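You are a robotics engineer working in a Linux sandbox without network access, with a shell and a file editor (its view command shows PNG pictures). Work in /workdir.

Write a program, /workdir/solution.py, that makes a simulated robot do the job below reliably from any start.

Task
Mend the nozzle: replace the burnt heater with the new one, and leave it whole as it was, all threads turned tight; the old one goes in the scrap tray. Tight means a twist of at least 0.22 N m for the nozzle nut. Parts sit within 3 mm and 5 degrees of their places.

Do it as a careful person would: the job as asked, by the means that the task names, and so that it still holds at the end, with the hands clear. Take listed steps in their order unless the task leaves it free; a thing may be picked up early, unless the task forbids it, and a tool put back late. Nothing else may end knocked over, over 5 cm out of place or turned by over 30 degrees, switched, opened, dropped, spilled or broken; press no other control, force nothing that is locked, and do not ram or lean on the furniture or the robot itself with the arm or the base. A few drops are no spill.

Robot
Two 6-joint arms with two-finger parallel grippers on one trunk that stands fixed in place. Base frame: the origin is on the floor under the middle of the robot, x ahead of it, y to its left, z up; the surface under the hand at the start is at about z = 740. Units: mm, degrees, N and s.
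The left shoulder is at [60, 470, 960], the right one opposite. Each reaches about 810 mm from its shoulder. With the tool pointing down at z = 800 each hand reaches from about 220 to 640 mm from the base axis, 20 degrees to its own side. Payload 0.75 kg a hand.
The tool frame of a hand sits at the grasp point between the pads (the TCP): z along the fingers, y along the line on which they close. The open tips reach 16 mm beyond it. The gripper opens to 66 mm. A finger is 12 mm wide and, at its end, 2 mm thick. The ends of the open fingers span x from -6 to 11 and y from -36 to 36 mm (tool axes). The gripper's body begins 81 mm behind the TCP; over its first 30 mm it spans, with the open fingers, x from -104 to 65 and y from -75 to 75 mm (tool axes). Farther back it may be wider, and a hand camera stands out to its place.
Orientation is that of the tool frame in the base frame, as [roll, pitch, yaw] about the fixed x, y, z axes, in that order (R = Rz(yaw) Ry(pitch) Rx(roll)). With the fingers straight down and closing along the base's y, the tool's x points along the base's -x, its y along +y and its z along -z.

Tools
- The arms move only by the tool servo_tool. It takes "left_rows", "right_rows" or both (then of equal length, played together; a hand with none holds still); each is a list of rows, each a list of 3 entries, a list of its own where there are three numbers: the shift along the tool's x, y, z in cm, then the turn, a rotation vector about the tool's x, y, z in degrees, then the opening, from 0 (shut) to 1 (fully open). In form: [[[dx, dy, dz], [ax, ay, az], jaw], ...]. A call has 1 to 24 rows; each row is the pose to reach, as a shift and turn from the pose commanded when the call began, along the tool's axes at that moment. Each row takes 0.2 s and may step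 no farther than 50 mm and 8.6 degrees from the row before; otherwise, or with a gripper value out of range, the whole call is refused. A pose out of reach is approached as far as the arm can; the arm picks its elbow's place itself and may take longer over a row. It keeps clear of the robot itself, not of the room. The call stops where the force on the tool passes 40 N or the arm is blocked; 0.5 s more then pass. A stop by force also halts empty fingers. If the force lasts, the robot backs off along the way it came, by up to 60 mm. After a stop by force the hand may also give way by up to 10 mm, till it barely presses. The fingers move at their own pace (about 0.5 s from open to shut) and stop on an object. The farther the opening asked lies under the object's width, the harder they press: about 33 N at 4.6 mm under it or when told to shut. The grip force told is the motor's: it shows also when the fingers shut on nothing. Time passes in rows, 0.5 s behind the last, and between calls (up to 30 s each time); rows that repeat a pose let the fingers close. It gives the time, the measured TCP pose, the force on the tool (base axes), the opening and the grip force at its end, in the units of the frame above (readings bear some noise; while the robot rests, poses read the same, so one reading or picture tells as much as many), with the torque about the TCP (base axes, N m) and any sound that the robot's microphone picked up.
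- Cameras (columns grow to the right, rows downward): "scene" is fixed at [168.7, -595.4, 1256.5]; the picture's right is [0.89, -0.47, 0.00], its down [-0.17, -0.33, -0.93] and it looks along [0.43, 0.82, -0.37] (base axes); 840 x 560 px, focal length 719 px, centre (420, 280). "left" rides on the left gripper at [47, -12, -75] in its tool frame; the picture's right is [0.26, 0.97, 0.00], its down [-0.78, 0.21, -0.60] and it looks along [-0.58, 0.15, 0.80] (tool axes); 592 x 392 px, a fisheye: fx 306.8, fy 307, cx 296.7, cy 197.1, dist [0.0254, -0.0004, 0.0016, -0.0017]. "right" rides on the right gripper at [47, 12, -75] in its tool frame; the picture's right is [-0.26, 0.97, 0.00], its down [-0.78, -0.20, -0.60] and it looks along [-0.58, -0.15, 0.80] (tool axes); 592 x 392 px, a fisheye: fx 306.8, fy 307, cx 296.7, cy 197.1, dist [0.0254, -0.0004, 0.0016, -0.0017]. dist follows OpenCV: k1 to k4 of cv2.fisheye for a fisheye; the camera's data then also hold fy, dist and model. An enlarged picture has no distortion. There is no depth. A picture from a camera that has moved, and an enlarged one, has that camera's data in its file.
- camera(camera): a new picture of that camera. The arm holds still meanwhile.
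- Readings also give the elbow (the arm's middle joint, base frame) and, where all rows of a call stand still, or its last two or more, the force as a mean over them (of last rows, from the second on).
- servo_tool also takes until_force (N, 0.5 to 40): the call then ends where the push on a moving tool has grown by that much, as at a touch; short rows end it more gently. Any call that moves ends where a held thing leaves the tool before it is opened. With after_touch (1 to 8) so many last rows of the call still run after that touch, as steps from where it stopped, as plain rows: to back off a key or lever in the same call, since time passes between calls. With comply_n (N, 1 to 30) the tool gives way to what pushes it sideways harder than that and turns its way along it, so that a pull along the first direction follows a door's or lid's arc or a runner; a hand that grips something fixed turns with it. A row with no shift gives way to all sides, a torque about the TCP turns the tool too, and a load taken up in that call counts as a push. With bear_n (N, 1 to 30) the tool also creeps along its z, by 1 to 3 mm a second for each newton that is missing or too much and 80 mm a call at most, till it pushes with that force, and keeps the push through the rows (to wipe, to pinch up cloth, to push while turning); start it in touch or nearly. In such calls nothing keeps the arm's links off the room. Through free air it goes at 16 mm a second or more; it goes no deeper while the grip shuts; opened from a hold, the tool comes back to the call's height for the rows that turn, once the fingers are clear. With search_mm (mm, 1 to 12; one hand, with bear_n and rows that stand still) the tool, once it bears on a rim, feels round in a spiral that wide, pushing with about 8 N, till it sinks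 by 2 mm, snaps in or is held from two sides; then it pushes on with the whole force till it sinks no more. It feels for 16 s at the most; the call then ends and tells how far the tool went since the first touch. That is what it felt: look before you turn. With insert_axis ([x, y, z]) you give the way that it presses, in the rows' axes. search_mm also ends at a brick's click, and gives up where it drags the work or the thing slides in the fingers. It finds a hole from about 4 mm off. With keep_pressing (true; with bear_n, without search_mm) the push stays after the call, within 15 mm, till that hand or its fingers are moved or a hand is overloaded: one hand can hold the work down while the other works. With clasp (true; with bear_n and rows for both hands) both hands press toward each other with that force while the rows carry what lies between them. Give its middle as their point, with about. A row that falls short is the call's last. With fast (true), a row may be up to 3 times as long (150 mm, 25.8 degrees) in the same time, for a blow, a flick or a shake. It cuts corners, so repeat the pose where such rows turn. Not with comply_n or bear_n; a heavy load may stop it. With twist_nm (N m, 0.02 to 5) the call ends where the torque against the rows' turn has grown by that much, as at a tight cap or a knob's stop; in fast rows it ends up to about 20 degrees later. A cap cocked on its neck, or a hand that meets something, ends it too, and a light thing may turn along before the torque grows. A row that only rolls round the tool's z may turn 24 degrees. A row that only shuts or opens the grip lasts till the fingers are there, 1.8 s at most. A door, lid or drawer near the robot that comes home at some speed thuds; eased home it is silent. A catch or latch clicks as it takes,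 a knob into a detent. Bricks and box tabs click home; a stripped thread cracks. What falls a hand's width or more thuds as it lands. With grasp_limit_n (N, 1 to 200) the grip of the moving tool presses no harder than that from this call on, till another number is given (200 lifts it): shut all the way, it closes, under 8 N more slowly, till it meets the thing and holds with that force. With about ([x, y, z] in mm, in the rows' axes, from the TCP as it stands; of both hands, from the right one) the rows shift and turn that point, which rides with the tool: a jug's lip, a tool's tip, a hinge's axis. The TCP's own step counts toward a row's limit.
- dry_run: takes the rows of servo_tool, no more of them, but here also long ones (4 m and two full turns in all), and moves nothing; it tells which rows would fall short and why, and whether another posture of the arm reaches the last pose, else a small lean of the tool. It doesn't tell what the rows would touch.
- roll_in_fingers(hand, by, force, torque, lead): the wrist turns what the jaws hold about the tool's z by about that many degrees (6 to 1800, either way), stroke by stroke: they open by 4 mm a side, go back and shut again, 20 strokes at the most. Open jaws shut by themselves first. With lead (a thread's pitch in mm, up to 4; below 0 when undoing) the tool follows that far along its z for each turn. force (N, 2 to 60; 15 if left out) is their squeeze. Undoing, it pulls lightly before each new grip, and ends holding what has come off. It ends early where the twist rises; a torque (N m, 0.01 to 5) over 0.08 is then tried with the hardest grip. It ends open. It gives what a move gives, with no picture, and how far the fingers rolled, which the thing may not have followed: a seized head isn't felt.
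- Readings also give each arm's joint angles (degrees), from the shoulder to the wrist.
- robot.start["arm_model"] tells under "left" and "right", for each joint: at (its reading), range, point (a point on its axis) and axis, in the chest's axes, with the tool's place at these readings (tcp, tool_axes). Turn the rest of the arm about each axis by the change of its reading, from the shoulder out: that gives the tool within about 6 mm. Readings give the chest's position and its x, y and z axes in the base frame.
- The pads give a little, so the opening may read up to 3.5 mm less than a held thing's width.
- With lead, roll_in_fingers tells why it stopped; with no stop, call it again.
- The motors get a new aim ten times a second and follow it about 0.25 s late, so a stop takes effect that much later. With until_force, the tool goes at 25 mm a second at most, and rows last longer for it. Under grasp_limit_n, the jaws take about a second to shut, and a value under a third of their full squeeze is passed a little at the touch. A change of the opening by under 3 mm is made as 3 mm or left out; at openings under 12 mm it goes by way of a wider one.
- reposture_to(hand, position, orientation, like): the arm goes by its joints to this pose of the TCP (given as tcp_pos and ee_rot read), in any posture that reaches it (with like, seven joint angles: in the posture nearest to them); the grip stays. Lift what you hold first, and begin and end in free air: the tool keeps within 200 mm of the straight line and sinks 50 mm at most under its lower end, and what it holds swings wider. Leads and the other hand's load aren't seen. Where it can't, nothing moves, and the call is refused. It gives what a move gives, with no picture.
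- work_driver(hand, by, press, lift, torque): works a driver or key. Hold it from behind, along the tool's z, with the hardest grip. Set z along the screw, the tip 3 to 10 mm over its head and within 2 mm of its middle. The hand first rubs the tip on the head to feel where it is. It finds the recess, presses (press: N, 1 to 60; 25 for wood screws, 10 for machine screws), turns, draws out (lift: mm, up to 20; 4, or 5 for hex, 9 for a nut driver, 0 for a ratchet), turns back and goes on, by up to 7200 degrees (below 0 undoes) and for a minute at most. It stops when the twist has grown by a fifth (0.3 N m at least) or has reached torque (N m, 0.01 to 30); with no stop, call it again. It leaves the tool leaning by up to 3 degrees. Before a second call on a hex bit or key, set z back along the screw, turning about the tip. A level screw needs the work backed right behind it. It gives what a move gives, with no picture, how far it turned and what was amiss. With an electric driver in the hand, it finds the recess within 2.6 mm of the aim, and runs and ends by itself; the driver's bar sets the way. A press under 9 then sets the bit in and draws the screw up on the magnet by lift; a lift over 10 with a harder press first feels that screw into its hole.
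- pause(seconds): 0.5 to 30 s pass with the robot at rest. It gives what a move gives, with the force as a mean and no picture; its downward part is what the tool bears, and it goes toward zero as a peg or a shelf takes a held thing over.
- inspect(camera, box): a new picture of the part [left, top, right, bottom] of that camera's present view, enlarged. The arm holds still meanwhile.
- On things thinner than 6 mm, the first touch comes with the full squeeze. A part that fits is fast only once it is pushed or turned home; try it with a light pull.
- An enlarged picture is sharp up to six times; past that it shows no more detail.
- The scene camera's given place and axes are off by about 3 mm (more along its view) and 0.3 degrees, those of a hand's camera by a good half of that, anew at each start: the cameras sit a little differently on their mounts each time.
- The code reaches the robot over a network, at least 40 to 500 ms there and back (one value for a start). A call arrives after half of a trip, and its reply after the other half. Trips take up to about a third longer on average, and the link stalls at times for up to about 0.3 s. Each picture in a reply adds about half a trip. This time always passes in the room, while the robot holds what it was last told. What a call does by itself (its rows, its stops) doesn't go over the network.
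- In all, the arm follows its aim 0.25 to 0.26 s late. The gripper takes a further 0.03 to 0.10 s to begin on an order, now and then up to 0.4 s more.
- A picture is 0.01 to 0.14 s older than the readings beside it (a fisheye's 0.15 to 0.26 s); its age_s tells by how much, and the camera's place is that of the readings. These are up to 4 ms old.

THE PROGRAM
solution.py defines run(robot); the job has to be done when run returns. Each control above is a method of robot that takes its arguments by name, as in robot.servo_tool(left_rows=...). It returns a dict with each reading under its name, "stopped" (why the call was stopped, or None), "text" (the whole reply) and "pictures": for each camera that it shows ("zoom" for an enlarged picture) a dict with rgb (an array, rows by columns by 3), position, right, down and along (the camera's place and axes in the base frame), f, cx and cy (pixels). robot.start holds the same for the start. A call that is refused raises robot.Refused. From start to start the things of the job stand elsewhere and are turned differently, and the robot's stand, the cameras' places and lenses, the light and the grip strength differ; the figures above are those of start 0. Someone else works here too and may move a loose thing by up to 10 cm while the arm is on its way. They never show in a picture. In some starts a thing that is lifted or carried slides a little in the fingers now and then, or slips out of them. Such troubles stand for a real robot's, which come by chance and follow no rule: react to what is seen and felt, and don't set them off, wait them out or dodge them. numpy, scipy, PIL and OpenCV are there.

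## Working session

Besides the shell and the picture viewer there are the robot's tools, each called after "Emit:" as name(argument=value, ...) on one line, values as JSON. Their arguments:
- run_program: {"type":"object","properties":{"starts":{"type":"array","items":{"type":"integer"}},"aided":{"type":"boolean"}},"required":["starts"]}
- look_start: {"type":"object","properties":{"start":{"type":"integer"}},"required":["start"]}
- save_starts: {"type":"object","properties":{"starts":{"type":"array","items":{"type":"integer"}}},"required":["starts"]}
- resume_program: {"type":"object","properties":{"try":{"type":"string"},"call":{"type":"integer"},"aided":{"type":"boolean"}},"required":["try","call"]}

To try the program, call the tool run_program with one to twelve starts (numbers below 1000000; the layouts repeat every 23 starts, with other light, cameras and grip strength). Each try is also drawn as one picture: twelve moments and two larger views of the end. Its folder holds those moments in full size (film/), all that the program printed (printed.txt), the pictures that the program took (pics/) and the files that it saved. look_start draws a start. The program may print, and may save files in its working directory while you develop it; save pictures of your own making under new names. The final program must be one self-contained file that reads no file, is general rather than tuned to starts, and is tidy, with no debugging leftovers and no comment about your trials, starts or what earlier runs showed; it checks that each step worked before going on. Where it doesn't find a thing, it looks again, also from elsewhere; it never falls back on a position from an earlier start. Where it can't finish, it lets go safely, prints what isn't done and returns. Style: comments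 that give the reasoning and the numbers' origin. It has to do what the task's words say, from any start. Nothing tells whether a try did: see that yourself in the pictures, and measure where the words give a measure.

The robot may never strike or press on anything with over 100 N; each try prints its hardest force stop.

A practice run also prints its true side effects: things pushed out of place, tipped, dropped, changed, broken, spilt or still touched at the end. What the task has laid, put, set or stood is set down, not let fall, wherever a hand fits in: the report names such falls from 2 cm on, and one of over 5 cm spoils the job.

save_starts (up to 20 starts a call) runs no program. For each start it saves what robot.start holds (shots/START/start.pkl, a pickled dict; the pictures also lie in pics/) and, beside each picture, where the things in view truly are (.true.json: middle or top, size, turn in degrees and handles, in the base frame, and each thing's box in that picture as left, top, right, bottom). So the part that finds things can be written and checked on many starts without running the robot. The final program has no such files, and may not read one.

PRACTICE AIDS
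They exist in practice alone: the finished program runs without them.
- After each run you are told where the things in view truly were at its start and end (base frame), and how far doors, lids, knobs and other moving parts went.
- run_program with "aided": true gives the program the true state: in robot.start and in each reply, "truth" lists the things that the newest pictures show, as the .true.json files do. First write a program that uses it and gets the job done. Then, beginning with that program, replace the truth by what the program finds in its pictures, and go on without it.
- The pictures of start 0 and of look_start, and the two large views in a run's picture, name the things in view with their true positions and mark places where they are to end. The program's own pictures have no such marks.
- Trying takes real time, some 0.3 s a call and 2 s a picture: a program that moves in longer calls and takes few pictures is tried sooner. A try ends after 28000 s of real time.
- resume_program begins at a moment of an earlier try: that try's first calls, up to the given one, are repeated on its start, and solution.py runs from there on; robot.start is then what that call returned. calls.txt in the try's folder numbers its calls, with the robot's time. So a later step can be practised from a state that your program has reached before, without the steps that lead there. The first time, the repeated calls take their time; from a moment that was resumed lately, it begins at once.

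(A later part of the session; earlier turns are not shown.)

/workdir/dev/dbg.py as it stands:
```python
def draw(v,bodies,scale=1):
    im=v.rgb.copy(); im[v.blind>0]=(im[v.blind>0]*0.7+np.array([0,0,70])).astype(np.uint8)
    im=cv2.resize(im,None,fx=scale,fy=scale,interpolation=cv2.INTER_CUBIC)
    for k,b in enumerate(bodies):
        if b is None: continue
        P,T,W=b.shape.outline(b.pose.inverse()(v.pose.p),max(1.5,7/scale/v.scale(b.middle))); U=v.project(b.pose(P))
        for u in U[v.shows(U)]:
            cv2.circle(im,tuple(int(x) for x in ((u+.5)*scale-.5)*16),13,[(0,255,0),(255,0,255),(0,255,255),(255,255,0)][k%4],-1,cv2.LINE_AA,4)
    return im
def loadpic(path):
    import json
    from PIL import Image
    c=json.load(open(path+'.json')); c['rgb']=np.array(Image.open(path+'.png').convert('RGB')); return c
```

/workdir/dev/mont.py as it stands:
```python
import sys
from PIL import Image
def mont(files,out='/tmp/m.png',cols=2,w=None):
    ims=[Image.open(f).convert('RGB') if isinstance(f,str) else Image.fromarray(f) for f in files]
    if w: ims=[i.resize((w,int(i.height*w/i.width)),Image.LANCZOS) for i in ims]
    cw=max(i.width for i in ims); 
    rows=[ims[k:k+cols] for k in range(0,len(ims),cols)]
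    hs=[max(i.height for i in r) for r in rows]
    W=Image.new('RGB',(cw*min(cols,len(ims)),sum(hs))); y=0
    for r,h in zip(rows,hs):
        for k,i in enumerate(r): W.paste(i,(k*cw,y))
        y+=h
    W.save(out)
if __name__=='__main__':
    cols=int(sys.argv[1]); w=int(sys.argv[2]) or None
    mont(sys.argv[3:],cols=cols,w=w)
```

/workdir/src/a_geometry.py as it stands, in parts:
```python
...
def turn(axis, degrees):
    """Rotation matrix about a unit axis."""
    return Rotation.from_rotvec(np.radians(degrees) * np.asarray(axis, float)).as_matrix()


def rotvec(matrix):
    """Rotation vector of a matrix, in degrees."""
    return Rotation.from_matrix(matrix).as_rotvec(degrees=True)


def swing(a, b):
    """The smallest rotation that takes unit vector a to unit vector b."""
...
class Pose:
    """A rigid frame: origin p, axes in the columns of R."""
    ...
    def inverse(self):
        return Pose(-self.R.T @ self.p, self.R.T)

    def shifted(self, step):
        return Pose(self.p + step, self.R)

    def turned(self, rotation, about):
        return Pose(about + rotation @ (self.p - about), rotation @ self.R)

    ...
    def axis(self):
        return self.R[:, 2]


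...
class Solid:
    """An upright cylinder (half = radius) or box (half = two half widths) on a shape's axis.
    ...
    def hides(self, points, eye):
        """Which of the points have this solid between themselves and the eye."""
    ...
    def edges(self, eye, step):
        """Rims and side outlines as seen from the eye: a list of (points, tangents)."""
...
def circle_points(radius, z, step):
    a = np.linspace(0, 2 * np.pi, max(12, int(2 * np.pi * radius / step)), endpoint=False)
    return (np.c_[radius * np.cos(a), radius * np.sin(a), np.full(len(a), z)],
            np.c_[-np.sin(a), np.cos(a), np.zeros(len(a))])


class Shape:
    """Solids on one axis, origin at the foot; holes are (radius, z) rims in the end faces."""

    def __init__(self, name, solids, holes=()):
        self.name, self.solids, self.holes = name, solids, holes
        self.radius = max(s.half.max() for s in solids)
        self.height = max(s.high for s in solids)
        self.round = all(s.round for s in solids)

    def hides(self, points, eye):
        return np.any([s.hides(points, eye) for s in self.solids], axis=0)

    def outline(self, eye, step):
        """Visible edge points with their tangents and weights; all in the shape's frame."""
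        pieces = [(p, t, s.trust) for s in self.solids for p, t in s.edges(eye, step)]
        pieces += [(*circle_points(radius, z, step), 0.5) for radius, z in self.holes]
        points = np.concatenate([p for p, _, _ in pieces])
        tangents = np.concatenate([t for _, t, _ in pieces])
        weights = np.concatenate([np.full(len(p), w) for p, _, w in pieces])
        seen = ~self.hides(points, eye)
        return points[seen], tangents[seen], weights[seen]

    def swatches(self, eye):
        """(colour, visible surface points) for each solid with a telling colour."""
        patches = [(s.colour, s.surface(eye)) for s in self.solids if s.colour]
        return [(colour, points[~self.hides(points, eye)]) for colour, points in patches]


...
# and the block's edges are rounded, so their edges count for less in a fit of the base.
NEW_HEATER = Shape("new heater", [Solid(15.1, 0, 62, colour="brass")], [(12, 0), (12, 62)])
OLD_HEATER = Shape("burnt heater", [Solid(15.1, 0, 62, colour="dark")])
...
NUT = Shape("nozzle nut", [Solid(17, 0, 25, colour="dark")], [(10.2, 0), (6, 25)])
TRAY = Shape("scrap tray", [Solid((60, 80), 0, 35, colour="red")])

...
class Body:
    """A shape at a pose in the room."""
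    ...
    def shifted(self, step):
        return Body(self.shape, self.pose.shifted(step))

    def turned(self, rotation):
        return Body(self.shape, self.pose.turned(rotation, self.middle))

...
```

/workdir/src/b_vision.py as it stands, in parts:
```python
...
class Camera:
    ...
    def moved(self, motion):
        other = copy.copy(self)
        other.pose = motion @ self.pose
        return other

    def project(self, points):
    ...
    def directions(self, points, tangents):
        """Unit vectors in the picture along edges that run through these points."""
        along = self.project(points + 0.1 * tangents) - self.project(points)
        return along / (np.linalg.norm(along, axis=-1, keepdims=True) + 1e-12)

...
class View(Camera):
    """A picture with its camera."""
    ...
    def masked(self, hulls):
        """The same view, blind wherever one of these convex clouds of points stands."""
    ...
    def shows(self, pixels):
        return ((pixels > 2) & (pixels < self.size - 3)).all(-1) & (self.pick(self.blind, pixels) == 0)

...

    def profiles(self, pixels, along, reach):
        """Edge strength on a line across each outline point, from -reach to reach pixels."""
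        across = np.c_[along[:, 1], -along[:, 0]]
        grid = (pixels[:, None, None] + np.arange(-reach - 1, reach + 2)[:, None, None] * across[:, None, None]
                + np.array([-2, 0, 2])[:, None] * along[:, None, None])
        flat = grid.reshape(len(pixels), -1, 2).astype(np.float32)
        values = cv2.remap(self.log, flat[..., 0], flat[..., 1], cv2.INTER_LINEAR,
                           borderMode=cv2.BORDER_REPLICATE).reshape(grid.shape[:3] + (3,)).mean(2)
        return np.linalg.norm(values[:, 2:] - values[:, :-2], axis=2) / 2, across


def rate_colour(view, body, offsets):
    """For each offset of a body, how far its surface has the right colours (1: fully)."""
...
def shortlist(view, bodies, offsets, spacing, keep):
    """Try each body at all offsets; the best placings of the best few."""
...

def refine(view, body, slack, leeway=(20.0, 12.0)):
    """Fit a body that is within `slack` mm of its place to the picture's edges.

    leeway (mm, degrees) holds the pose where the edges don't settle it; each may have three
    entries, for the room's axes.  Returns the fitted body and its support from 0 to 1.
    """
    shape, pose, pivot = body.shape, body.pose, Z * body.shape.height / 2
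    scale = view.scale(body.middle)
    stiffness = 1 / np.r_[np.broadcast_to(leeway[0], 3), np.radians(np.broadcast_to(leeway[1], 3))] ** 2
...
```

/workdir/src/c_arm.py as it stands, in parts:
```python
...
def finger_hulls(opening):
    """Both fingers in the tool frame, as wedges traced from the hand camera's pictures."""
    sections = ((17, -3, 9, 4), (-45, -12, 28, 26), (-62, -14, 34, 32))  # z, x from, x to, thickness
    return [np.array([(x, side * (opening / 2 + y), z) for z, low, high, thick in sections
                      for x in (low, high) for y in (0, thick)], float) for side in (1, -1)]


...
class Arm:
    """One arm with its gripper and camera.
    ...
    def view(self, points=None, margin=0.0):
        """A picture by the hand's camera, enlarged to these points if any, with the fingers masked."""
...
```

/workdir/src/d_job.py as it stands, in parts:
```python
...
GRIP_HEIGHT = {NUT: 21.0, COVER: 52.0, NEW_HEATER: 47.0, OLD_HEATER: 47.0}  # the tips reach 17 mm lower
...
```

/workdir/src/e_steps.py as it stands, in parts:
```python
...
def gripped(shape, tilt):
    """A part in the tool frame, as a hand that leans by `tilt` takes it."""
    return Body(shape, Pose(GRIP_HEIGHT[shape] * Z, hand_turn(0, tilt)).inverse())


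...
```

View /tmp/m.png

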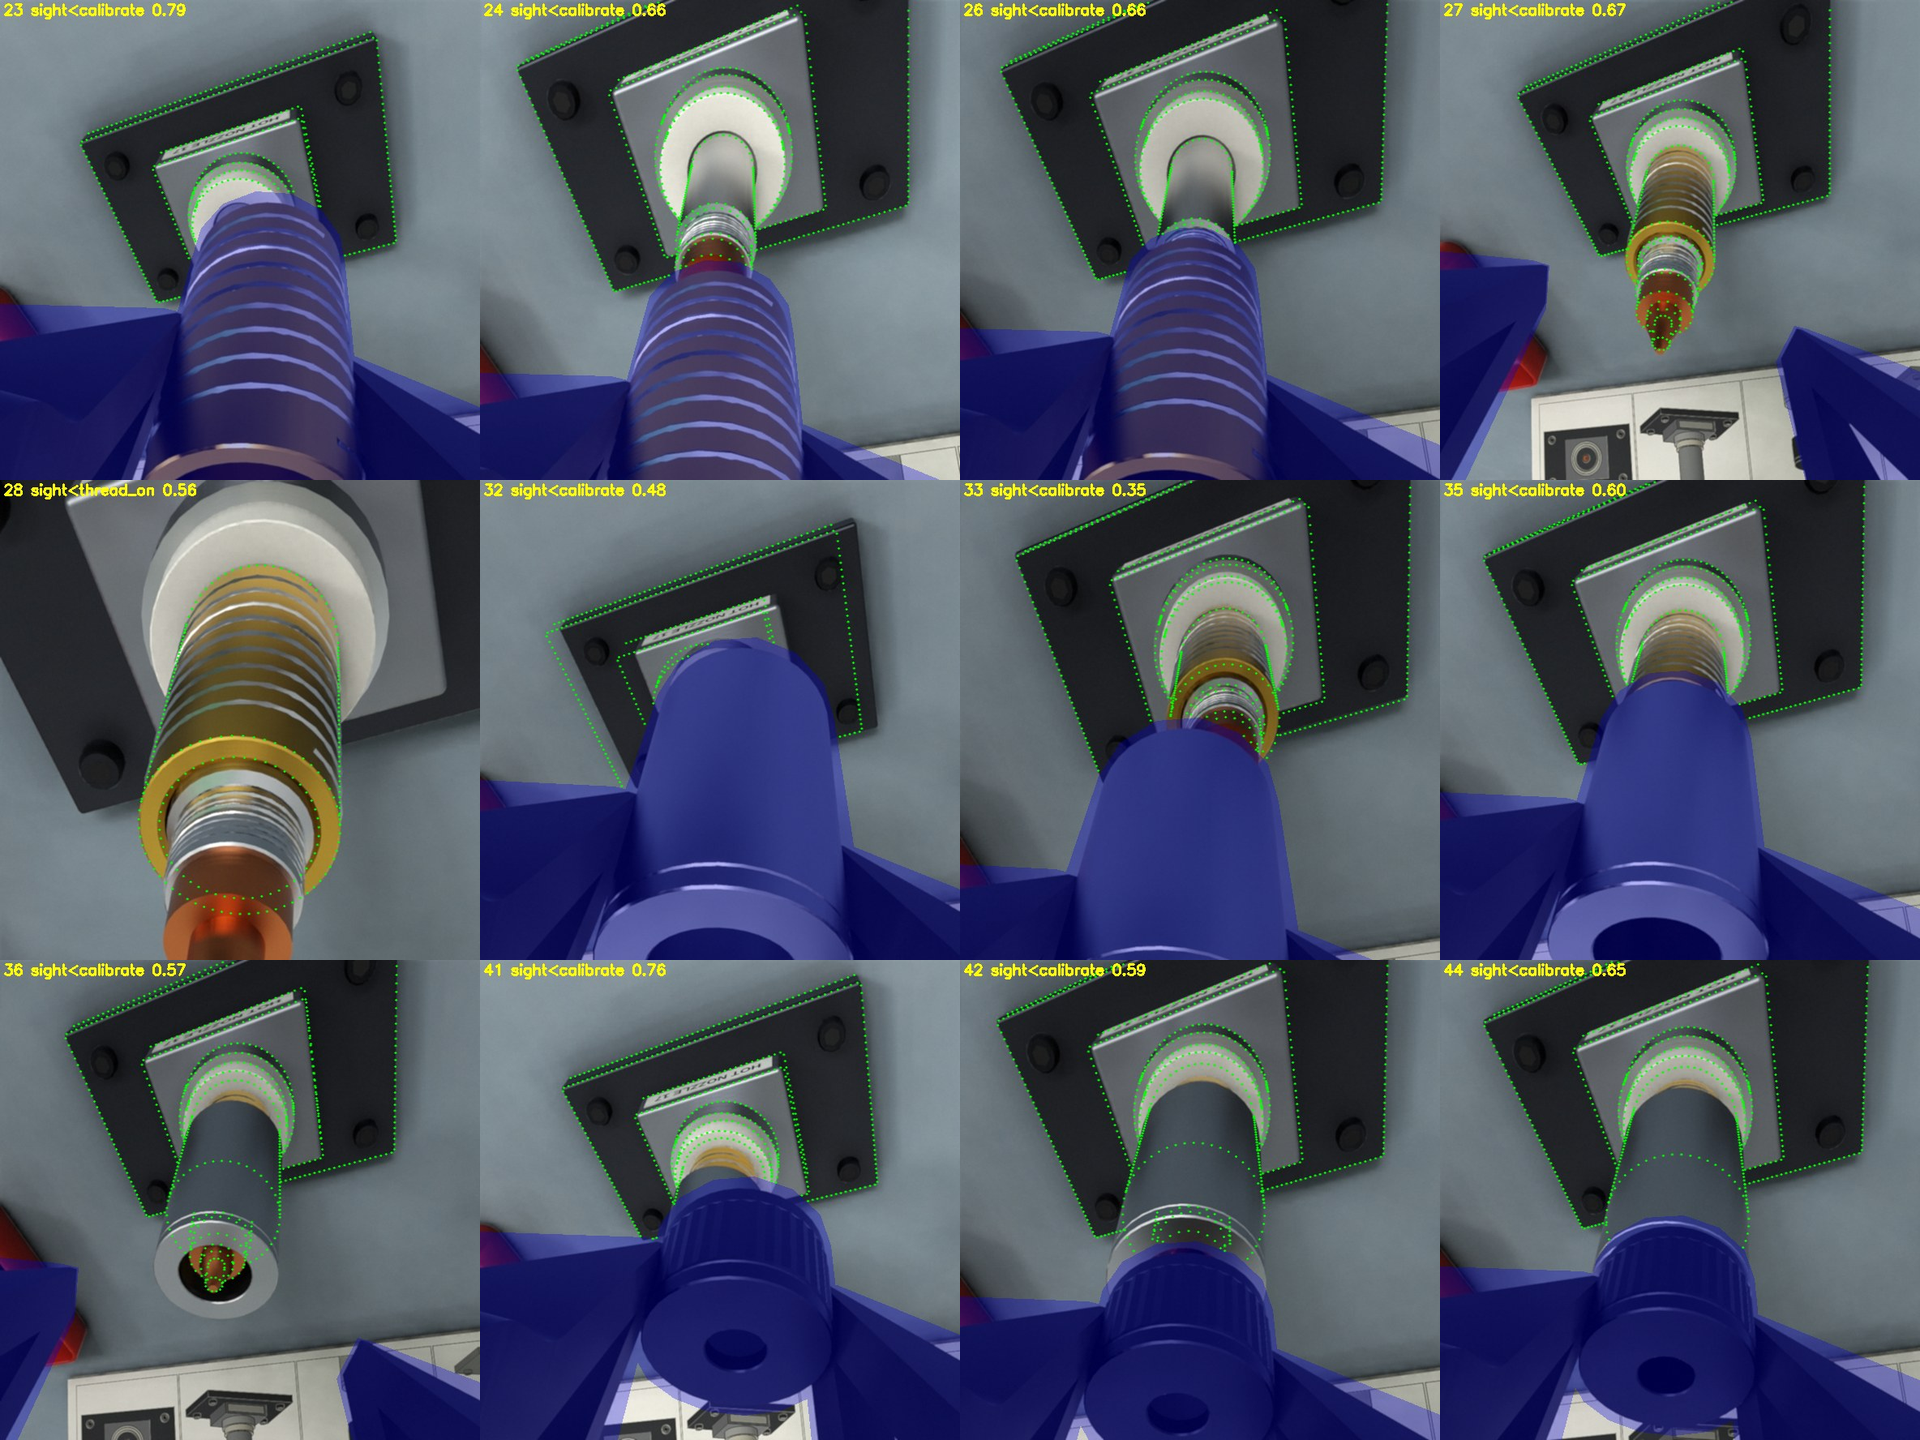

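```bash
cd /workdir && python3 - <<'EOF'
import glob,sys; sys.path.insert(0,'dev')
from mont import mont
from PIL import Image
import numpy as np
f=sorted(glob.glob('runs/008_start0/pics/*zoom.png'))
ims=[]
for n,box in ((14,(130,280,470,560)),(10,(100,100,490,520)),(18,(100,40,490,580)),(34,(130,20,470,560))):
    a=np.array(Image.open(f[n-4]).convert('RGB').crop(box).resize(((box[2]-box[0])*3,(box[3]-box[1])*3),Image.BICUBIC)).astype(float)
    ims.append((255*(a/255)**0.6).astype(np.uint8))
mont(ims,cols=2,w=900)
EOF
```

```text
(no output)
```

View /tmp/m.png

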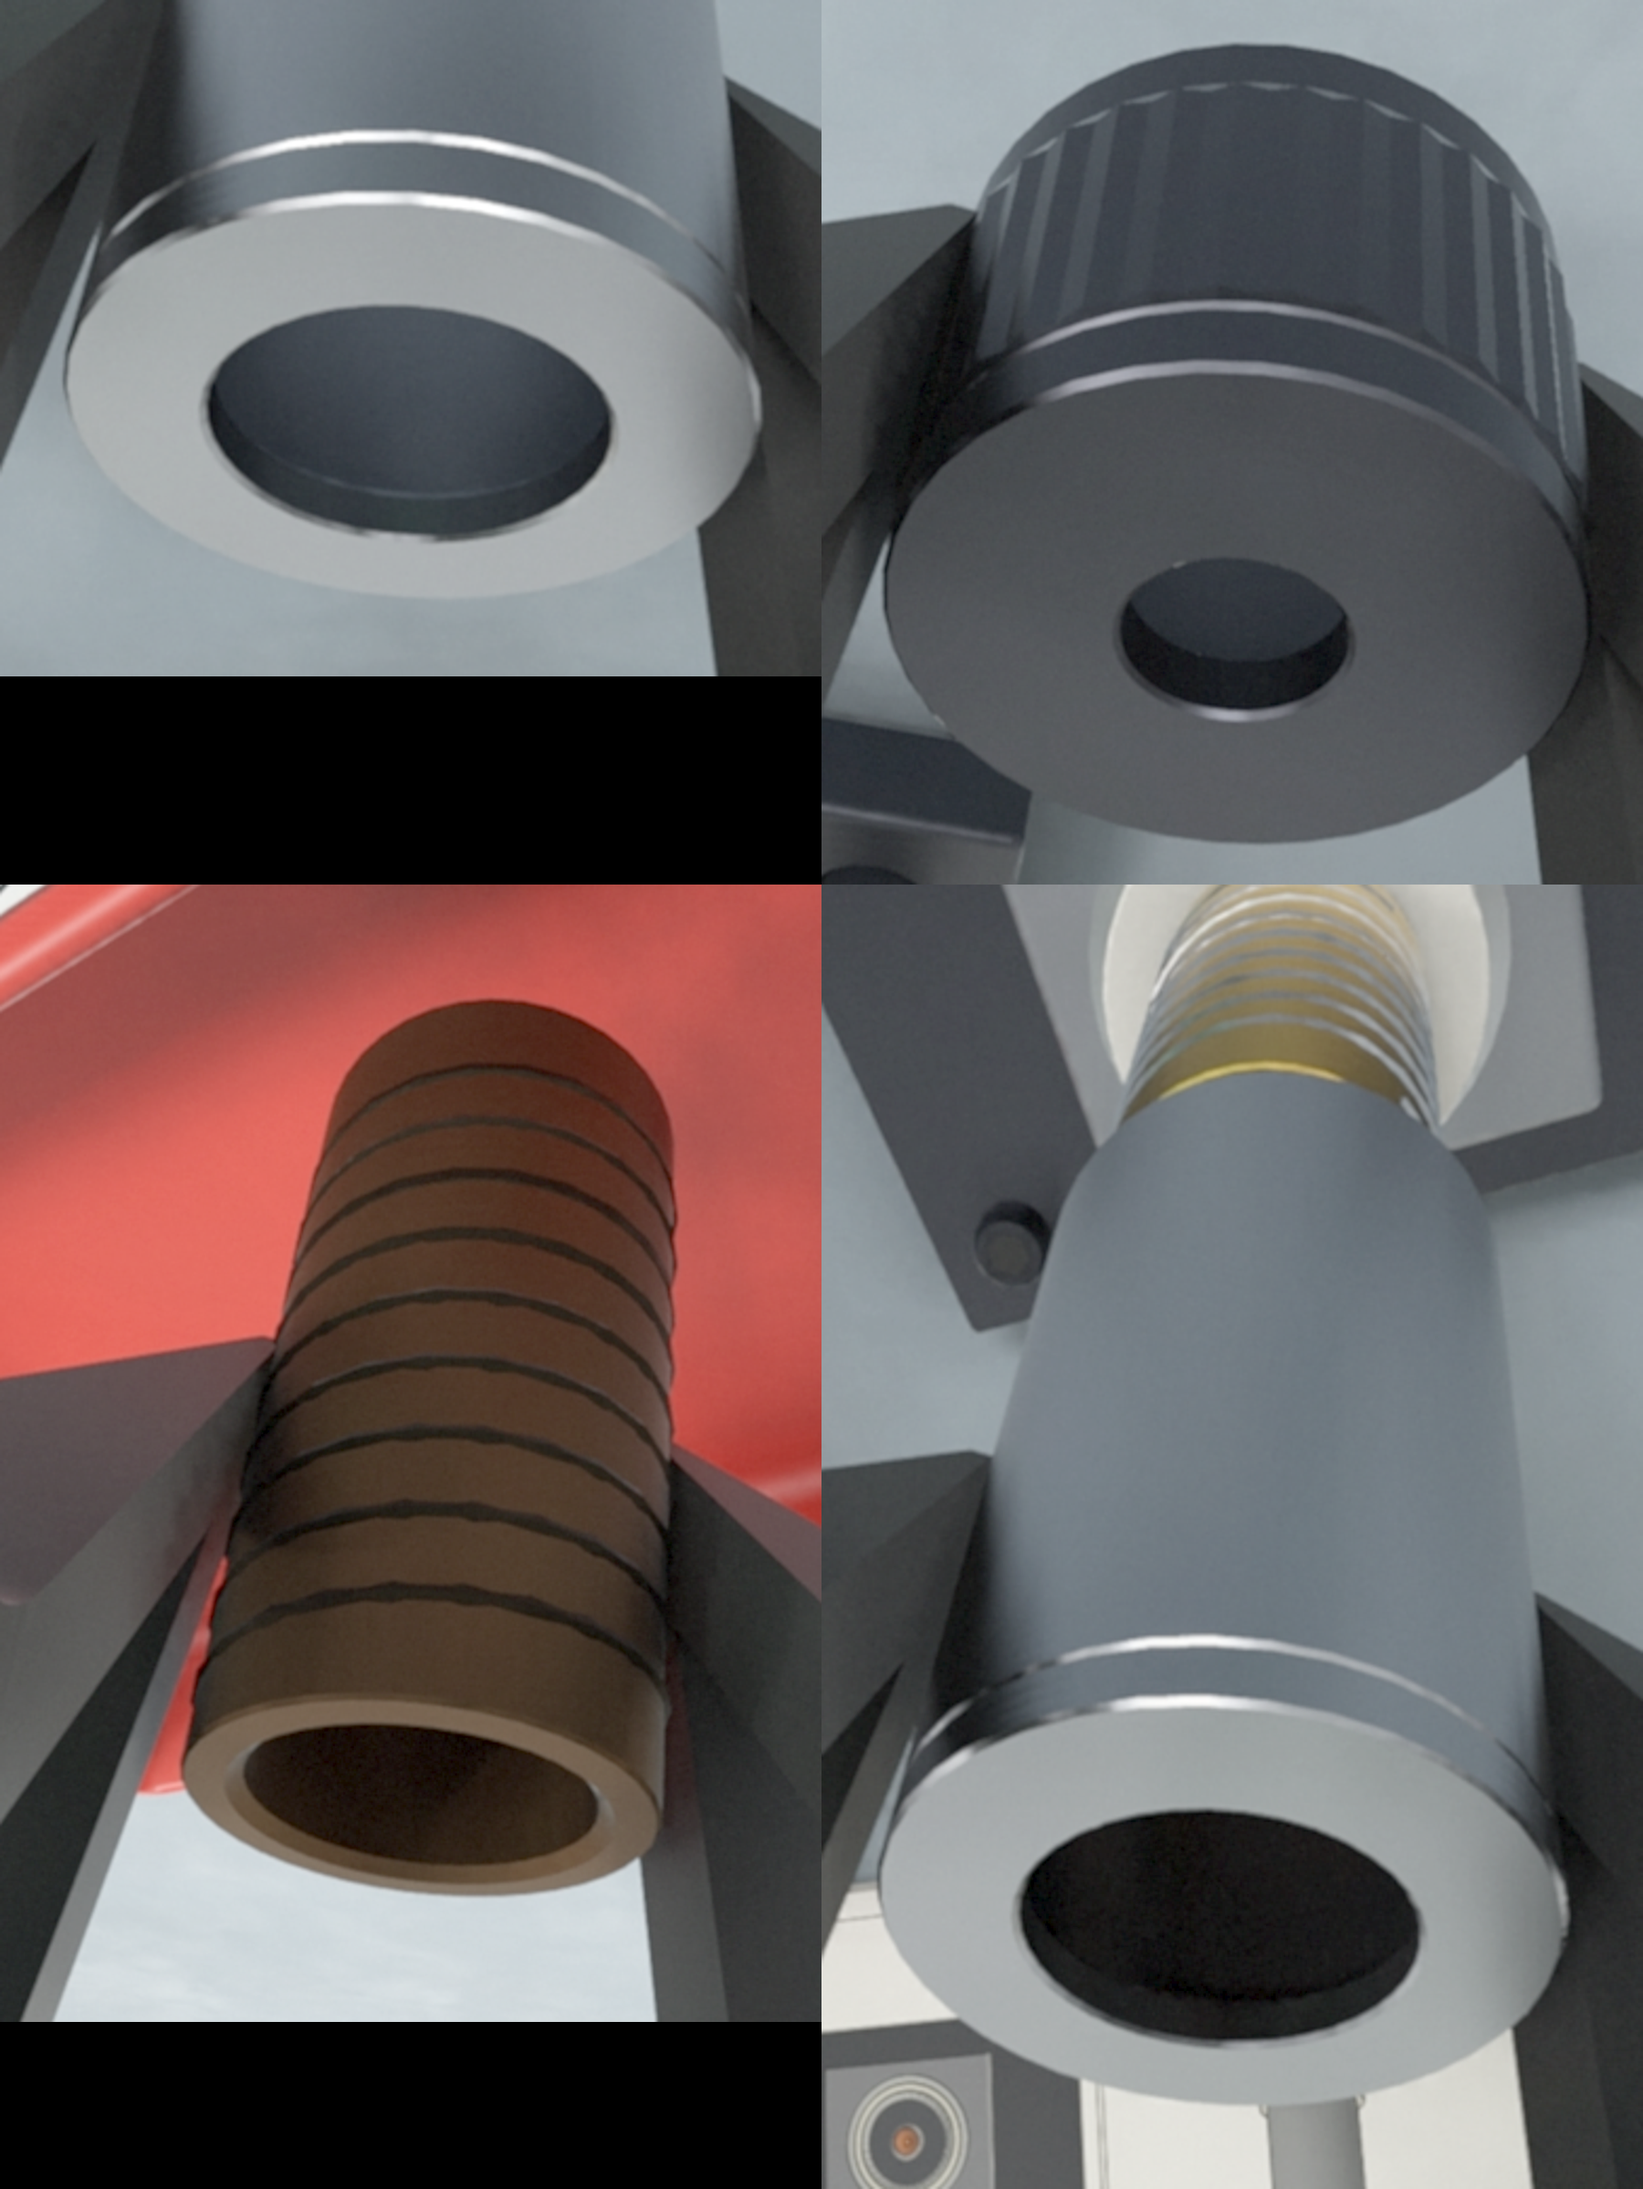

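```bash
cd /workdir && export OMP_NUM_THREADS=1 OPENBLAS_NUM_THREADS=1 && cp -r src /tmp/src_v1 && python3 - <<'EOF'
import re
p='src/a_geometry.py'; s=open(p).read()
s=s.replace('''    """Solids on one axis, origin at the foot; holes are (radius, z) rims in the end faces."""

    def __init__(self, name, solids, holes=()):
        self.name, self.solids, self.holes = name, solids, holes
''','''    """Solids on one axis, origin at the foot; rims are further circular edges as (radius, z).

    mouth is the radius of the opening in the top, through which rims in the bore can be seen.
    """

    def __init__(self, name, solids, rims=(), mouth=0.0):
        self.name, self.solids, self.rims, self.mouth = name, solids, rims, mouth
''')
s=s.replace('''        pieces += [(*circle_points(radius, z, step), 0.5) for radius, z in self.holes]
''','''        pieces += [(*circle_points(radius, z, step), 1.0) for radius, z in self.rims]
''')
s=s.replace('''        seen = ~self.hides(points, eye)
        return points[seen], tangents[seen], weights[seen]
''','''        seen = ~self.hides(points, eye)
        if eye[2] > self.height:
            at_top = points + (eye - points) * (self.height - points[:, 2:]) / (eye[2] - points[:, 2:])
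            seen |= np.hypot(at_top[:, 0], at_top[:, 1]) < self.mouth
        return points[seen], tangents[seen], weights[seen]
''')
a=s.index('NEW_HEATER = Shape'); b=s.index('TRAY = Shape')
s=s[:a]+'''HEATER_RIMS = [(12.5, 62), (11.3, 60.8), (12.5, 0)]  # the bore is chamfered
NEW_HEATER = Shape("new heater", [Solid(15, 0, 62, colour="brass")], HEATER_RIMS, 12.5)
OLD_HEATER = Shape("burnt heater", [Solid(15, 0, 62, colour="dark")], HEATER_RIMS, 12.5)
COVER = Shape("cover tube", [Solid(19, 0, 67, colour="steel")], [(11.4, 67), (19, 63.7), (16, 0)])
NUT = Shape("nozzle nut", [Solid(17, 0, 25, colour="dark")], [(5.7, 25), (17, 21.7), (10.2, 0)])
'''+s[b:]
open(p,'w').write(s)

p='src/b_vision.py'; s=open(p).read()
a=s.index('def refine(')
s=s[:a]+'''def slopes(view, points, across, pivot):
    """Pixels by which points move across their edges for a shift (mm) and a turn (radians) about the pivot."""
    pixels = view.project(points)
    shift = np.stack([((view.project(points + 0.01 * e) - pixels) * across).sum(1) / 0.01 for e in (X, Y, Z)], 1)
    return np.c_[shift, np.cross(points - pivot, shift)]


def nudged(body, step):
    return body.turned(Rotation.from_rotvec(step[3:]).as_matrix()).shifted(step[:3])


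def visible_outline(view, body):
    """Points, unit normals in the picture and weights of the outline that shows, and its share of the whole."""
    pose = body.pose
    points, tangents, weights = body.shape.outline(pose.inverse()(view.pose.p), max(0.8, 3 / view.scale(body.middle)))
    seen = view.shows(view.project(pose(points))) & (weights > 0)
    along = view.directions(pose(points[seen]), tangents[seen] @ pose.R.T)
    return points[seen], np.c_[along[:, 1], -along[:, 0]], weights[seen], weights[seen].sum() / weights.sum()


def refine(view, start, slack, stiffness):
    """Fit a body that is within `slack` mm of its place to the picture's edges.

    stiffness holds the pose where the edges don't settle it.  Returns the fitted body and its
    support: the share of its outline that lies on edges, less for wrong colours.
    """
    body, scale = start, view.scale(start.middle)
    for blur in np.geomspace(max(slack * scale, 2.0), max(0.22 * scale, 1.0), 5 if slack > 1 else 3):
        points, across, weights, share = visible_outline(view, body)
        if len(points) < 15:
            return start, 0.0
        pixels, reach = view.project(body.pose(points)), int(3 * blur) + 2
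        profile = view.profiles(pixels, across, reach)
        a, b, c = profile[:, :-2], profile[:, 1:-1], profile[:, 2:]
        peak = (b > a) & (b >= c) & (b > 0.012)
        where = np.arange(1 - reach, reach) + np.where(peak, (a - c) / np.minimum(a - 2 * b + c, -1e-9) / 2, 0)
        strength = np.where(peak, b / (b + 0.04), 0)
        for _ in range(6):
            world = body.pose(points)
            gaps = where - ((view.project(world) - pixels) * across).sum(1)[:, None]
            pull = strength * np.exp(-0.5 * (gaps / blur) ** 2)
            gap, match = gaps[np.arange(len(gaps)), pull.argmax(1)], pull.max(1)
            slope, weight = slopes(view, world, across, body.middle), match * weights / blur ** 2
            drift = np.r_[body.middle - start.middle, np.radians(rotvec(body.pose.R @ start.pose.R.T))]
            body = nudged(body, np.linalg.solve(slope.T @ (slope * weight[:, None]) + np.diag(stiffness),
                                                slope.T @ (weight * gap) - stiffness * drift))
    support = (match * weights).sum() / weights.sum() * min(1.0, share / 0.3)
    return body, support * rate_colour(view, body, np.zeros((1, 3)))[0]


def hops(view, body, stiffness):
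    """Steps in the pose's least certain directions that move the outline by about half a millimetre."""
    points, across, weights, _ = visible_outline(view, body)
    lever = np.repeat([1, body.shape.height / 2], 3)  # makes turns comparable with shifts
    slope = slopes(view, body.pose(points), across, body.middle) / max(0.45 * view.scale(body.middle), 1.5)
    normal = slope.T @ (slope * weights[:, None]) / weights.sum() + np.diag(stiffness)
    values, vectors = np.linalg.eigh(normal / np.outer(lever, lever))
    return [side * v / np.sqrt(value) / lever for value, v in zip(values, vectors.T) for side in (1, -1)]


def best_fit(view, guesses, slack, leeway):
    """Refine several guesses; the winner and its support.

    leeway is (mm, degrees) that the pose may be off, each one number or three for the room's axes.
    Windings, grooves and chamfers give edges side by side, so the winner hops to get off a wrong one.
    """
    stiffness = 1 / np.r_[np.broadcast_to(leeway[0], 3), np.radians(np.broadcast_to(leeway[1], 3))] ** 2
    best, support = None, 0.0
    for _ in range(5):
        body, rating = max((refine(view, guess, slack, stiffness) for guess in guesses),
                           key=lambda fit: fit[1], default=(None, 0.0))
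        if rating < support + 0.01:
            break
        best, support = body, rating
        guesses, slack = [nudged(best, step) for step in hops(view, best, stiffness)], 0.6
    return best, support
'''
s=s.replace('''    def profiles(self, pixels, along, reach):
        """Edge strength on a line across each outline point, from -reach to reach pixels."""
        across = np.c_[along[:, 1], -along[:, 0]]
        grid = (pixels[:, None, None] + np.arange(-reach - 1, reach + 2)[:, None, None] * across[:, None, None]
                + np.array([-2, 0, 2])[:, None] * along[:, None, None])
        flat = grid.reshape(len(pixels), -1, 2).astype(np.float32)
        values = cv2.remap(self.log, flat[..., 0], flat[..., 1], cv2.INTER_LINEAR,
                           borderMode=cv2.BORDER_REPLICATE).reshape(grid.shape[:3] + (3,)).mean(2)
        return np.linalg.norm(values[:, 2:] - values[:, :-2], axis=2) / 2, across
''','''    def profiles(self, pixels, across, reach):
        """Edge strength on a line across each outline point, from -reach to reach pixels."""
        along = np.c_[-across[:, 1], across[:, 0]]
        strips = (pixels[:, None, None] + np.arange(-reach - 1, reach + 2)[:, None, None] * across[:, None, None]
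                  + np.array([-2, 0, 2])[:, None] * along[:, None, None])
        flat = strips.reshape(len(pixels), -1, 2).astype(np.float32)
        values = cv2.remap(self.log, flat[..., 0], flat[..., 1], cv2.INTER_LINEAR,
                           borderMode=cv2.BORDER_REPLICATE).reshape(strips.shape[:3] + (3,)).mean(2)
        return np.linalg.norm(values[:, 2:] - values[:, :-2], axis=2) / 2
''')
open(p,'w').write(s)
EOF
cat > /tmp/e3.py <<'EOF'
for f in ('src/a_geometry.py','src/b_vision.py','src/c_arm.py','src/d_job.py','src/e_steps.py','dev/dbg.py'): exec(open(f).read())
import sys,pickle,itertools,time; sys.path.insert(0,'dev'); from mont import mont
np.set_printoptions(precision=2,suppress=True,linewidth=190)
class R: pass
r=R(); r.start=pickle.load(open('shots/0/start.pkl','rb')); A=Arm(r,'left')
def held_view(n,w):
    import glob; v=View(loadpic(sorted(glob.glob('runs/008_start0/pics/*zoom.png'))[n-4][:-4])); T=v.pose@A.lens.pose.inverse()
    return v.moved(T.inverse()).masked(finger_hulls(w))
ims=[]; rng=np.random.default_rng(0)
for S,w,t,ns in ((NEW_HEATER,29.7,15,(21,22,25)),(OLD_HEATER,29.7,25,(17,18)),(COVER,37.7,15,(13,14,30,31,34)),(NUT,33.2,15,(9,10,39,40,43))):
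  for n in ns:
    v=held_view(n,w)
    for k in range(3):
        t0=time.time()
        load=gripped(S,t).shifted(rng.normal(0,1,3)*[1.5,.5,1.5]).turned(turn(Y,rng.normal(0,2))@turn(X,rng.normal(0,.5)))
        swung = [Body(load.shape, load.pose.turned(turn(Y, a), np.zeros(3))) for a in range(-12, 13, 3)]
        guesses = [load] + shortlist(v, swung, grid(15, 1.0, X, Z), 1.0, 4)
        b,s=best_fit(v,guesses,1.2,(5.,5.))
        print(S.name,n,round(s,3),b.pose(GRIP_HEIGHT[S]*Z),np.degrees(np.arcsin(b.pose.axis[:2])),'foot',b.pose.p,round(time.time()-t0,1))
    ims.append(draw(v,[b],1))
mont(ims,cols=5,w=400)
EOF
python3 /tmp/e3.py
```

```text
new heater 21 0.713 [  4.15  -0.14 -11.56] [-13.28  -0.5 ] foot [14.95  0.27 34.18] 0.4
new heater 21 0.713 [  4.15  -0.14 -11.56] [-13.28  -0.5 ] foot [14.95  0.27 34.18] 0.4
new heater 21 0.712 [  4.15  -0.14 -11.55] [-13.28  -0.49] foot [14.95  0.26 34.19] 0.4
new heater 22 0.719 [  4.14  -0.12 -11.54] [-13.36  -0.57] foot [15.    0.35 34.19] 0.3
new heater 22 0.716 [  4.14  -0.12 -11.54] [-13.36  -0.57] foot [15.    0.35 34.19] 0.3
new heater 22 0.719 [  4.14  -0.12 -11.54] [-13.36  -0.57] foot [15.    0.35 34.19] 0.3
new heater 25 0.731 [  4.16  -0.15 -11.56] [-13.37  -0.41] foot [15.03  0.19 34.16] 0.3
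new heater 25 0.732 [  4.16  -0.15 -11.56] [-13.37  -0.41] foot [15.02  0.19 34.16] 0.3
new heater 25 0.729 [  4.16  -0.15 -11.56] [-13.37  -0.41] foot [15.02  0.19 34.16] 0.3
burnt heater 17 0.722 [ 0.16 -0.04 -3.73] [-24.73  -0.14] foot [19.83  0.08 38.96] 0.4
burnt heater 17 0.724 [ 0.14 -0.04 -3.7 ] [-24.74  -0.12] foot [19.81  0.07 38.99] 0.3
burnt heater 17 0.725 [ 0.17 -0.04 -3.73] [-24.72  -0.14] foot [19.82  0.07 38.96] 0.3
burnt heater 18 0.739 [ 0.5   0.06 -3.21] [-24.8   -0.03] foot [20.21  0.08 39.46] 0.4
burnt heater 18 0.733 [ 0.58  0.04 -3.3 ] [-24.75  -0.05] foot [20.26  0.08 39.38] 0.4
burnt heater 18 0.73 [ 0.43  0.08 -3.13] [-24.83  -0.02] foot [20.17  0.09 39.53] 0.3
cover tube 13 0.638 [ 1.96 -0.19 -2.92] [-14.77  -0.18] foot [15.22 -0.02 47.36] 0.4
cover tube 13 0.638 [ 1.96 -0.19 -2.91] [-14.76  -0.18] foot [15.2  -0.02 47.37] 0.4
cover tube 13 0.638 [ 1.96 -0.19 -2.92] [-14.77  -0.19] foot [15.21 -0.02 47.37] 0.3
cover tube 14 0.322 [ 0.84  0.24 -1.4 ] [-15.67   0.06] foot [14.88  0.19 48.67] 0.4
cover tube 14 0.543 [ 1.58  0.04 -2.36] [-14.93  -0.1 ] foot [14.98  0.13 47.88] 0.5
cover tube 14 0.618 [ 1.95 -0.05 -2.85] [-14.77  -0.13] foot [15.21  0.06 47.43] 0.6
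cover tube 30 0.469 [1.   0.05 0.12] [-14.97  -0.13] foot [14.43  0.16 50.36] 0.4
cover tube 30 0.608 [ 1.16  0.   -0.11] [-14.81  -0.16] foot [14.45  0.15 50.16] 0.5
cover tube 30 0.537 [1.06 0.02 0.02] [-14.88  -0.16] foot [14.41  0.17 50.27] 0.5
cover tube 31 0.526 [ 1.03  0.1  -0.07] [-15.28  -0.23] foot [14.73  0.31 50.09] 0.4
cover tube 31 0.534 [ 1.04  0.1  -0.06] [-15.28  -0.25] foot [14.74  0.33 50.1 ] 0.3
cover tube 31 0.528 [ 1.11  0.1  -0.13] [-15.26  -0.31] foot [14.8   0.38 50.04] 0.3
cover tube 34 0.494 [ 3.64 -0.56 -2.18] [-12.07  -0.55] foot [14.51 -0.06 48.67] 0.4
cover tube 34 0.635 [ 1.55 -0.14 -0.59] [-14.79  -0.15] foot [14.82 -0.01 49.69] 0.5
cover tube 34 0.5 [ 3.63 -0.56 -2.16] [-12.07  -0.56] foot [14.5  -0.06 48.68] 0.3
nozzle nut 9 0.745 [ 0.66  0.07 -0.58] [-13.4   -0.45] foot [ 5.53  0.23 19.85] 0.3
nozzle nut 9 0.744 [ 0.66  0.07 -0.6 ] [-13.4   -0.46] foot [ 5.53  0.23 19.83] 0.3
nozzle nut 9 0.745 [ 0.66  0.06 -0.59] [-13.41  -0.41] foot [ 5.53  0.21 19.84] 0.3
nozzle nut 10 0.774 [ 0.67  0.06 -0.6 ] [-13.34  -0.27] foot [ 5.52  0.16 19.84] 0.3
nozzle nut 10 0.774 [ 0.7   0.05 -0.64] [-13.33  -0.26] foot [ 5.54  0.14 19.8 ] 0.3
nozzle nut 10 0.776 [ 0.7   0.05 -0.64] [-13.33  -0.28] foot [ 5.54  0.15 19.8 ] 0.3
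nozzle nut 39 0.755 [ 2.48  0.04 -0.81] [-14.75  -0.04] foot [ 7.83  0.05 19.49] 0.3
nozzle nut 39 0.756 [ 2.48  0.04 -0.81] [-14.75  -0.04] foot [ 7.83  0.05 19.49] 0.3
nozzle nut 39 0.755 [ 2.48  0.04 -0.82] [-14.76  -0.05] foot [ 7.83  0.05 19.49] 0.3
nozzle nut 40 0.759 [ 2.48  0.04 -0.73] [-14.86  -0.12] foot [ 7.86  0.08 19.57] 0.3
nozzle nut 40 0.759 [ 2.48  0.04 -0.73] [-14.86  -0.12] foot [ 7.86  0.08 19.57] 0.3
nozzle nut 40 0.758 [ 2.48  0.04 -0.73] [-14.86  -0.12] foot [ 7.86  0.08 19.57] 0.3
nozzle nut 43 0.734 [ 2.47  0.04 -0.7 ] [-14.84  -0.08] foot [ 7.85  0.07 19.59] 0.3
nozzle nut 43 0.737 [ 2.47  0.04 -0.72] [-14.85  -0.11] foot [ 7.85  0.08 19.58] 0.3
nozzle nut 43 0.741 [ 2.47  0.04 -0.71] [-14.85  -0.09] foot [ 7.85  0.07 19.59] 0.3
```

```bash
cd /workdir && export OMP_NUM_THREADS=1 OPENBLAS_NUM_THREADS=1 && cat > /tmp/e4.py <<'EOF'
exec(open('/tmp/e3.py').read().split('ims=[]')[0])
ims=[]
def mk(p,ax):
    g=gripped(COVER,15); R=swing(g.pose.axis,np.array([np.sin(np.radians(ax[0])),np.sin(np.radians(ax[1])),-np.cos(np.radians(ax[0]))]))@g.pose.R
    return Body(COVER,Pose(np.array(p)-R@(52*Z),R))
for n,p,ax in ((14,[0.84,0.24,-1.4],[-15.67,0.06]),(14,[1.95,-0.05,-2.85],[-14.77,-0.13]),(34,[3.64,-0.56,-2.18],[-12.07,-0.55]),(34,[1.55,-0.14,-0.59],[-14.79,-0.15])):
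    v=held_view(n,37.7); ims.append(draw(v,[mk(p,ax)],2)[:1100,200:1000])
mont(ims,cols=4)
EOF
python3 /tmp/e4.py
```

```text
(no output)
```

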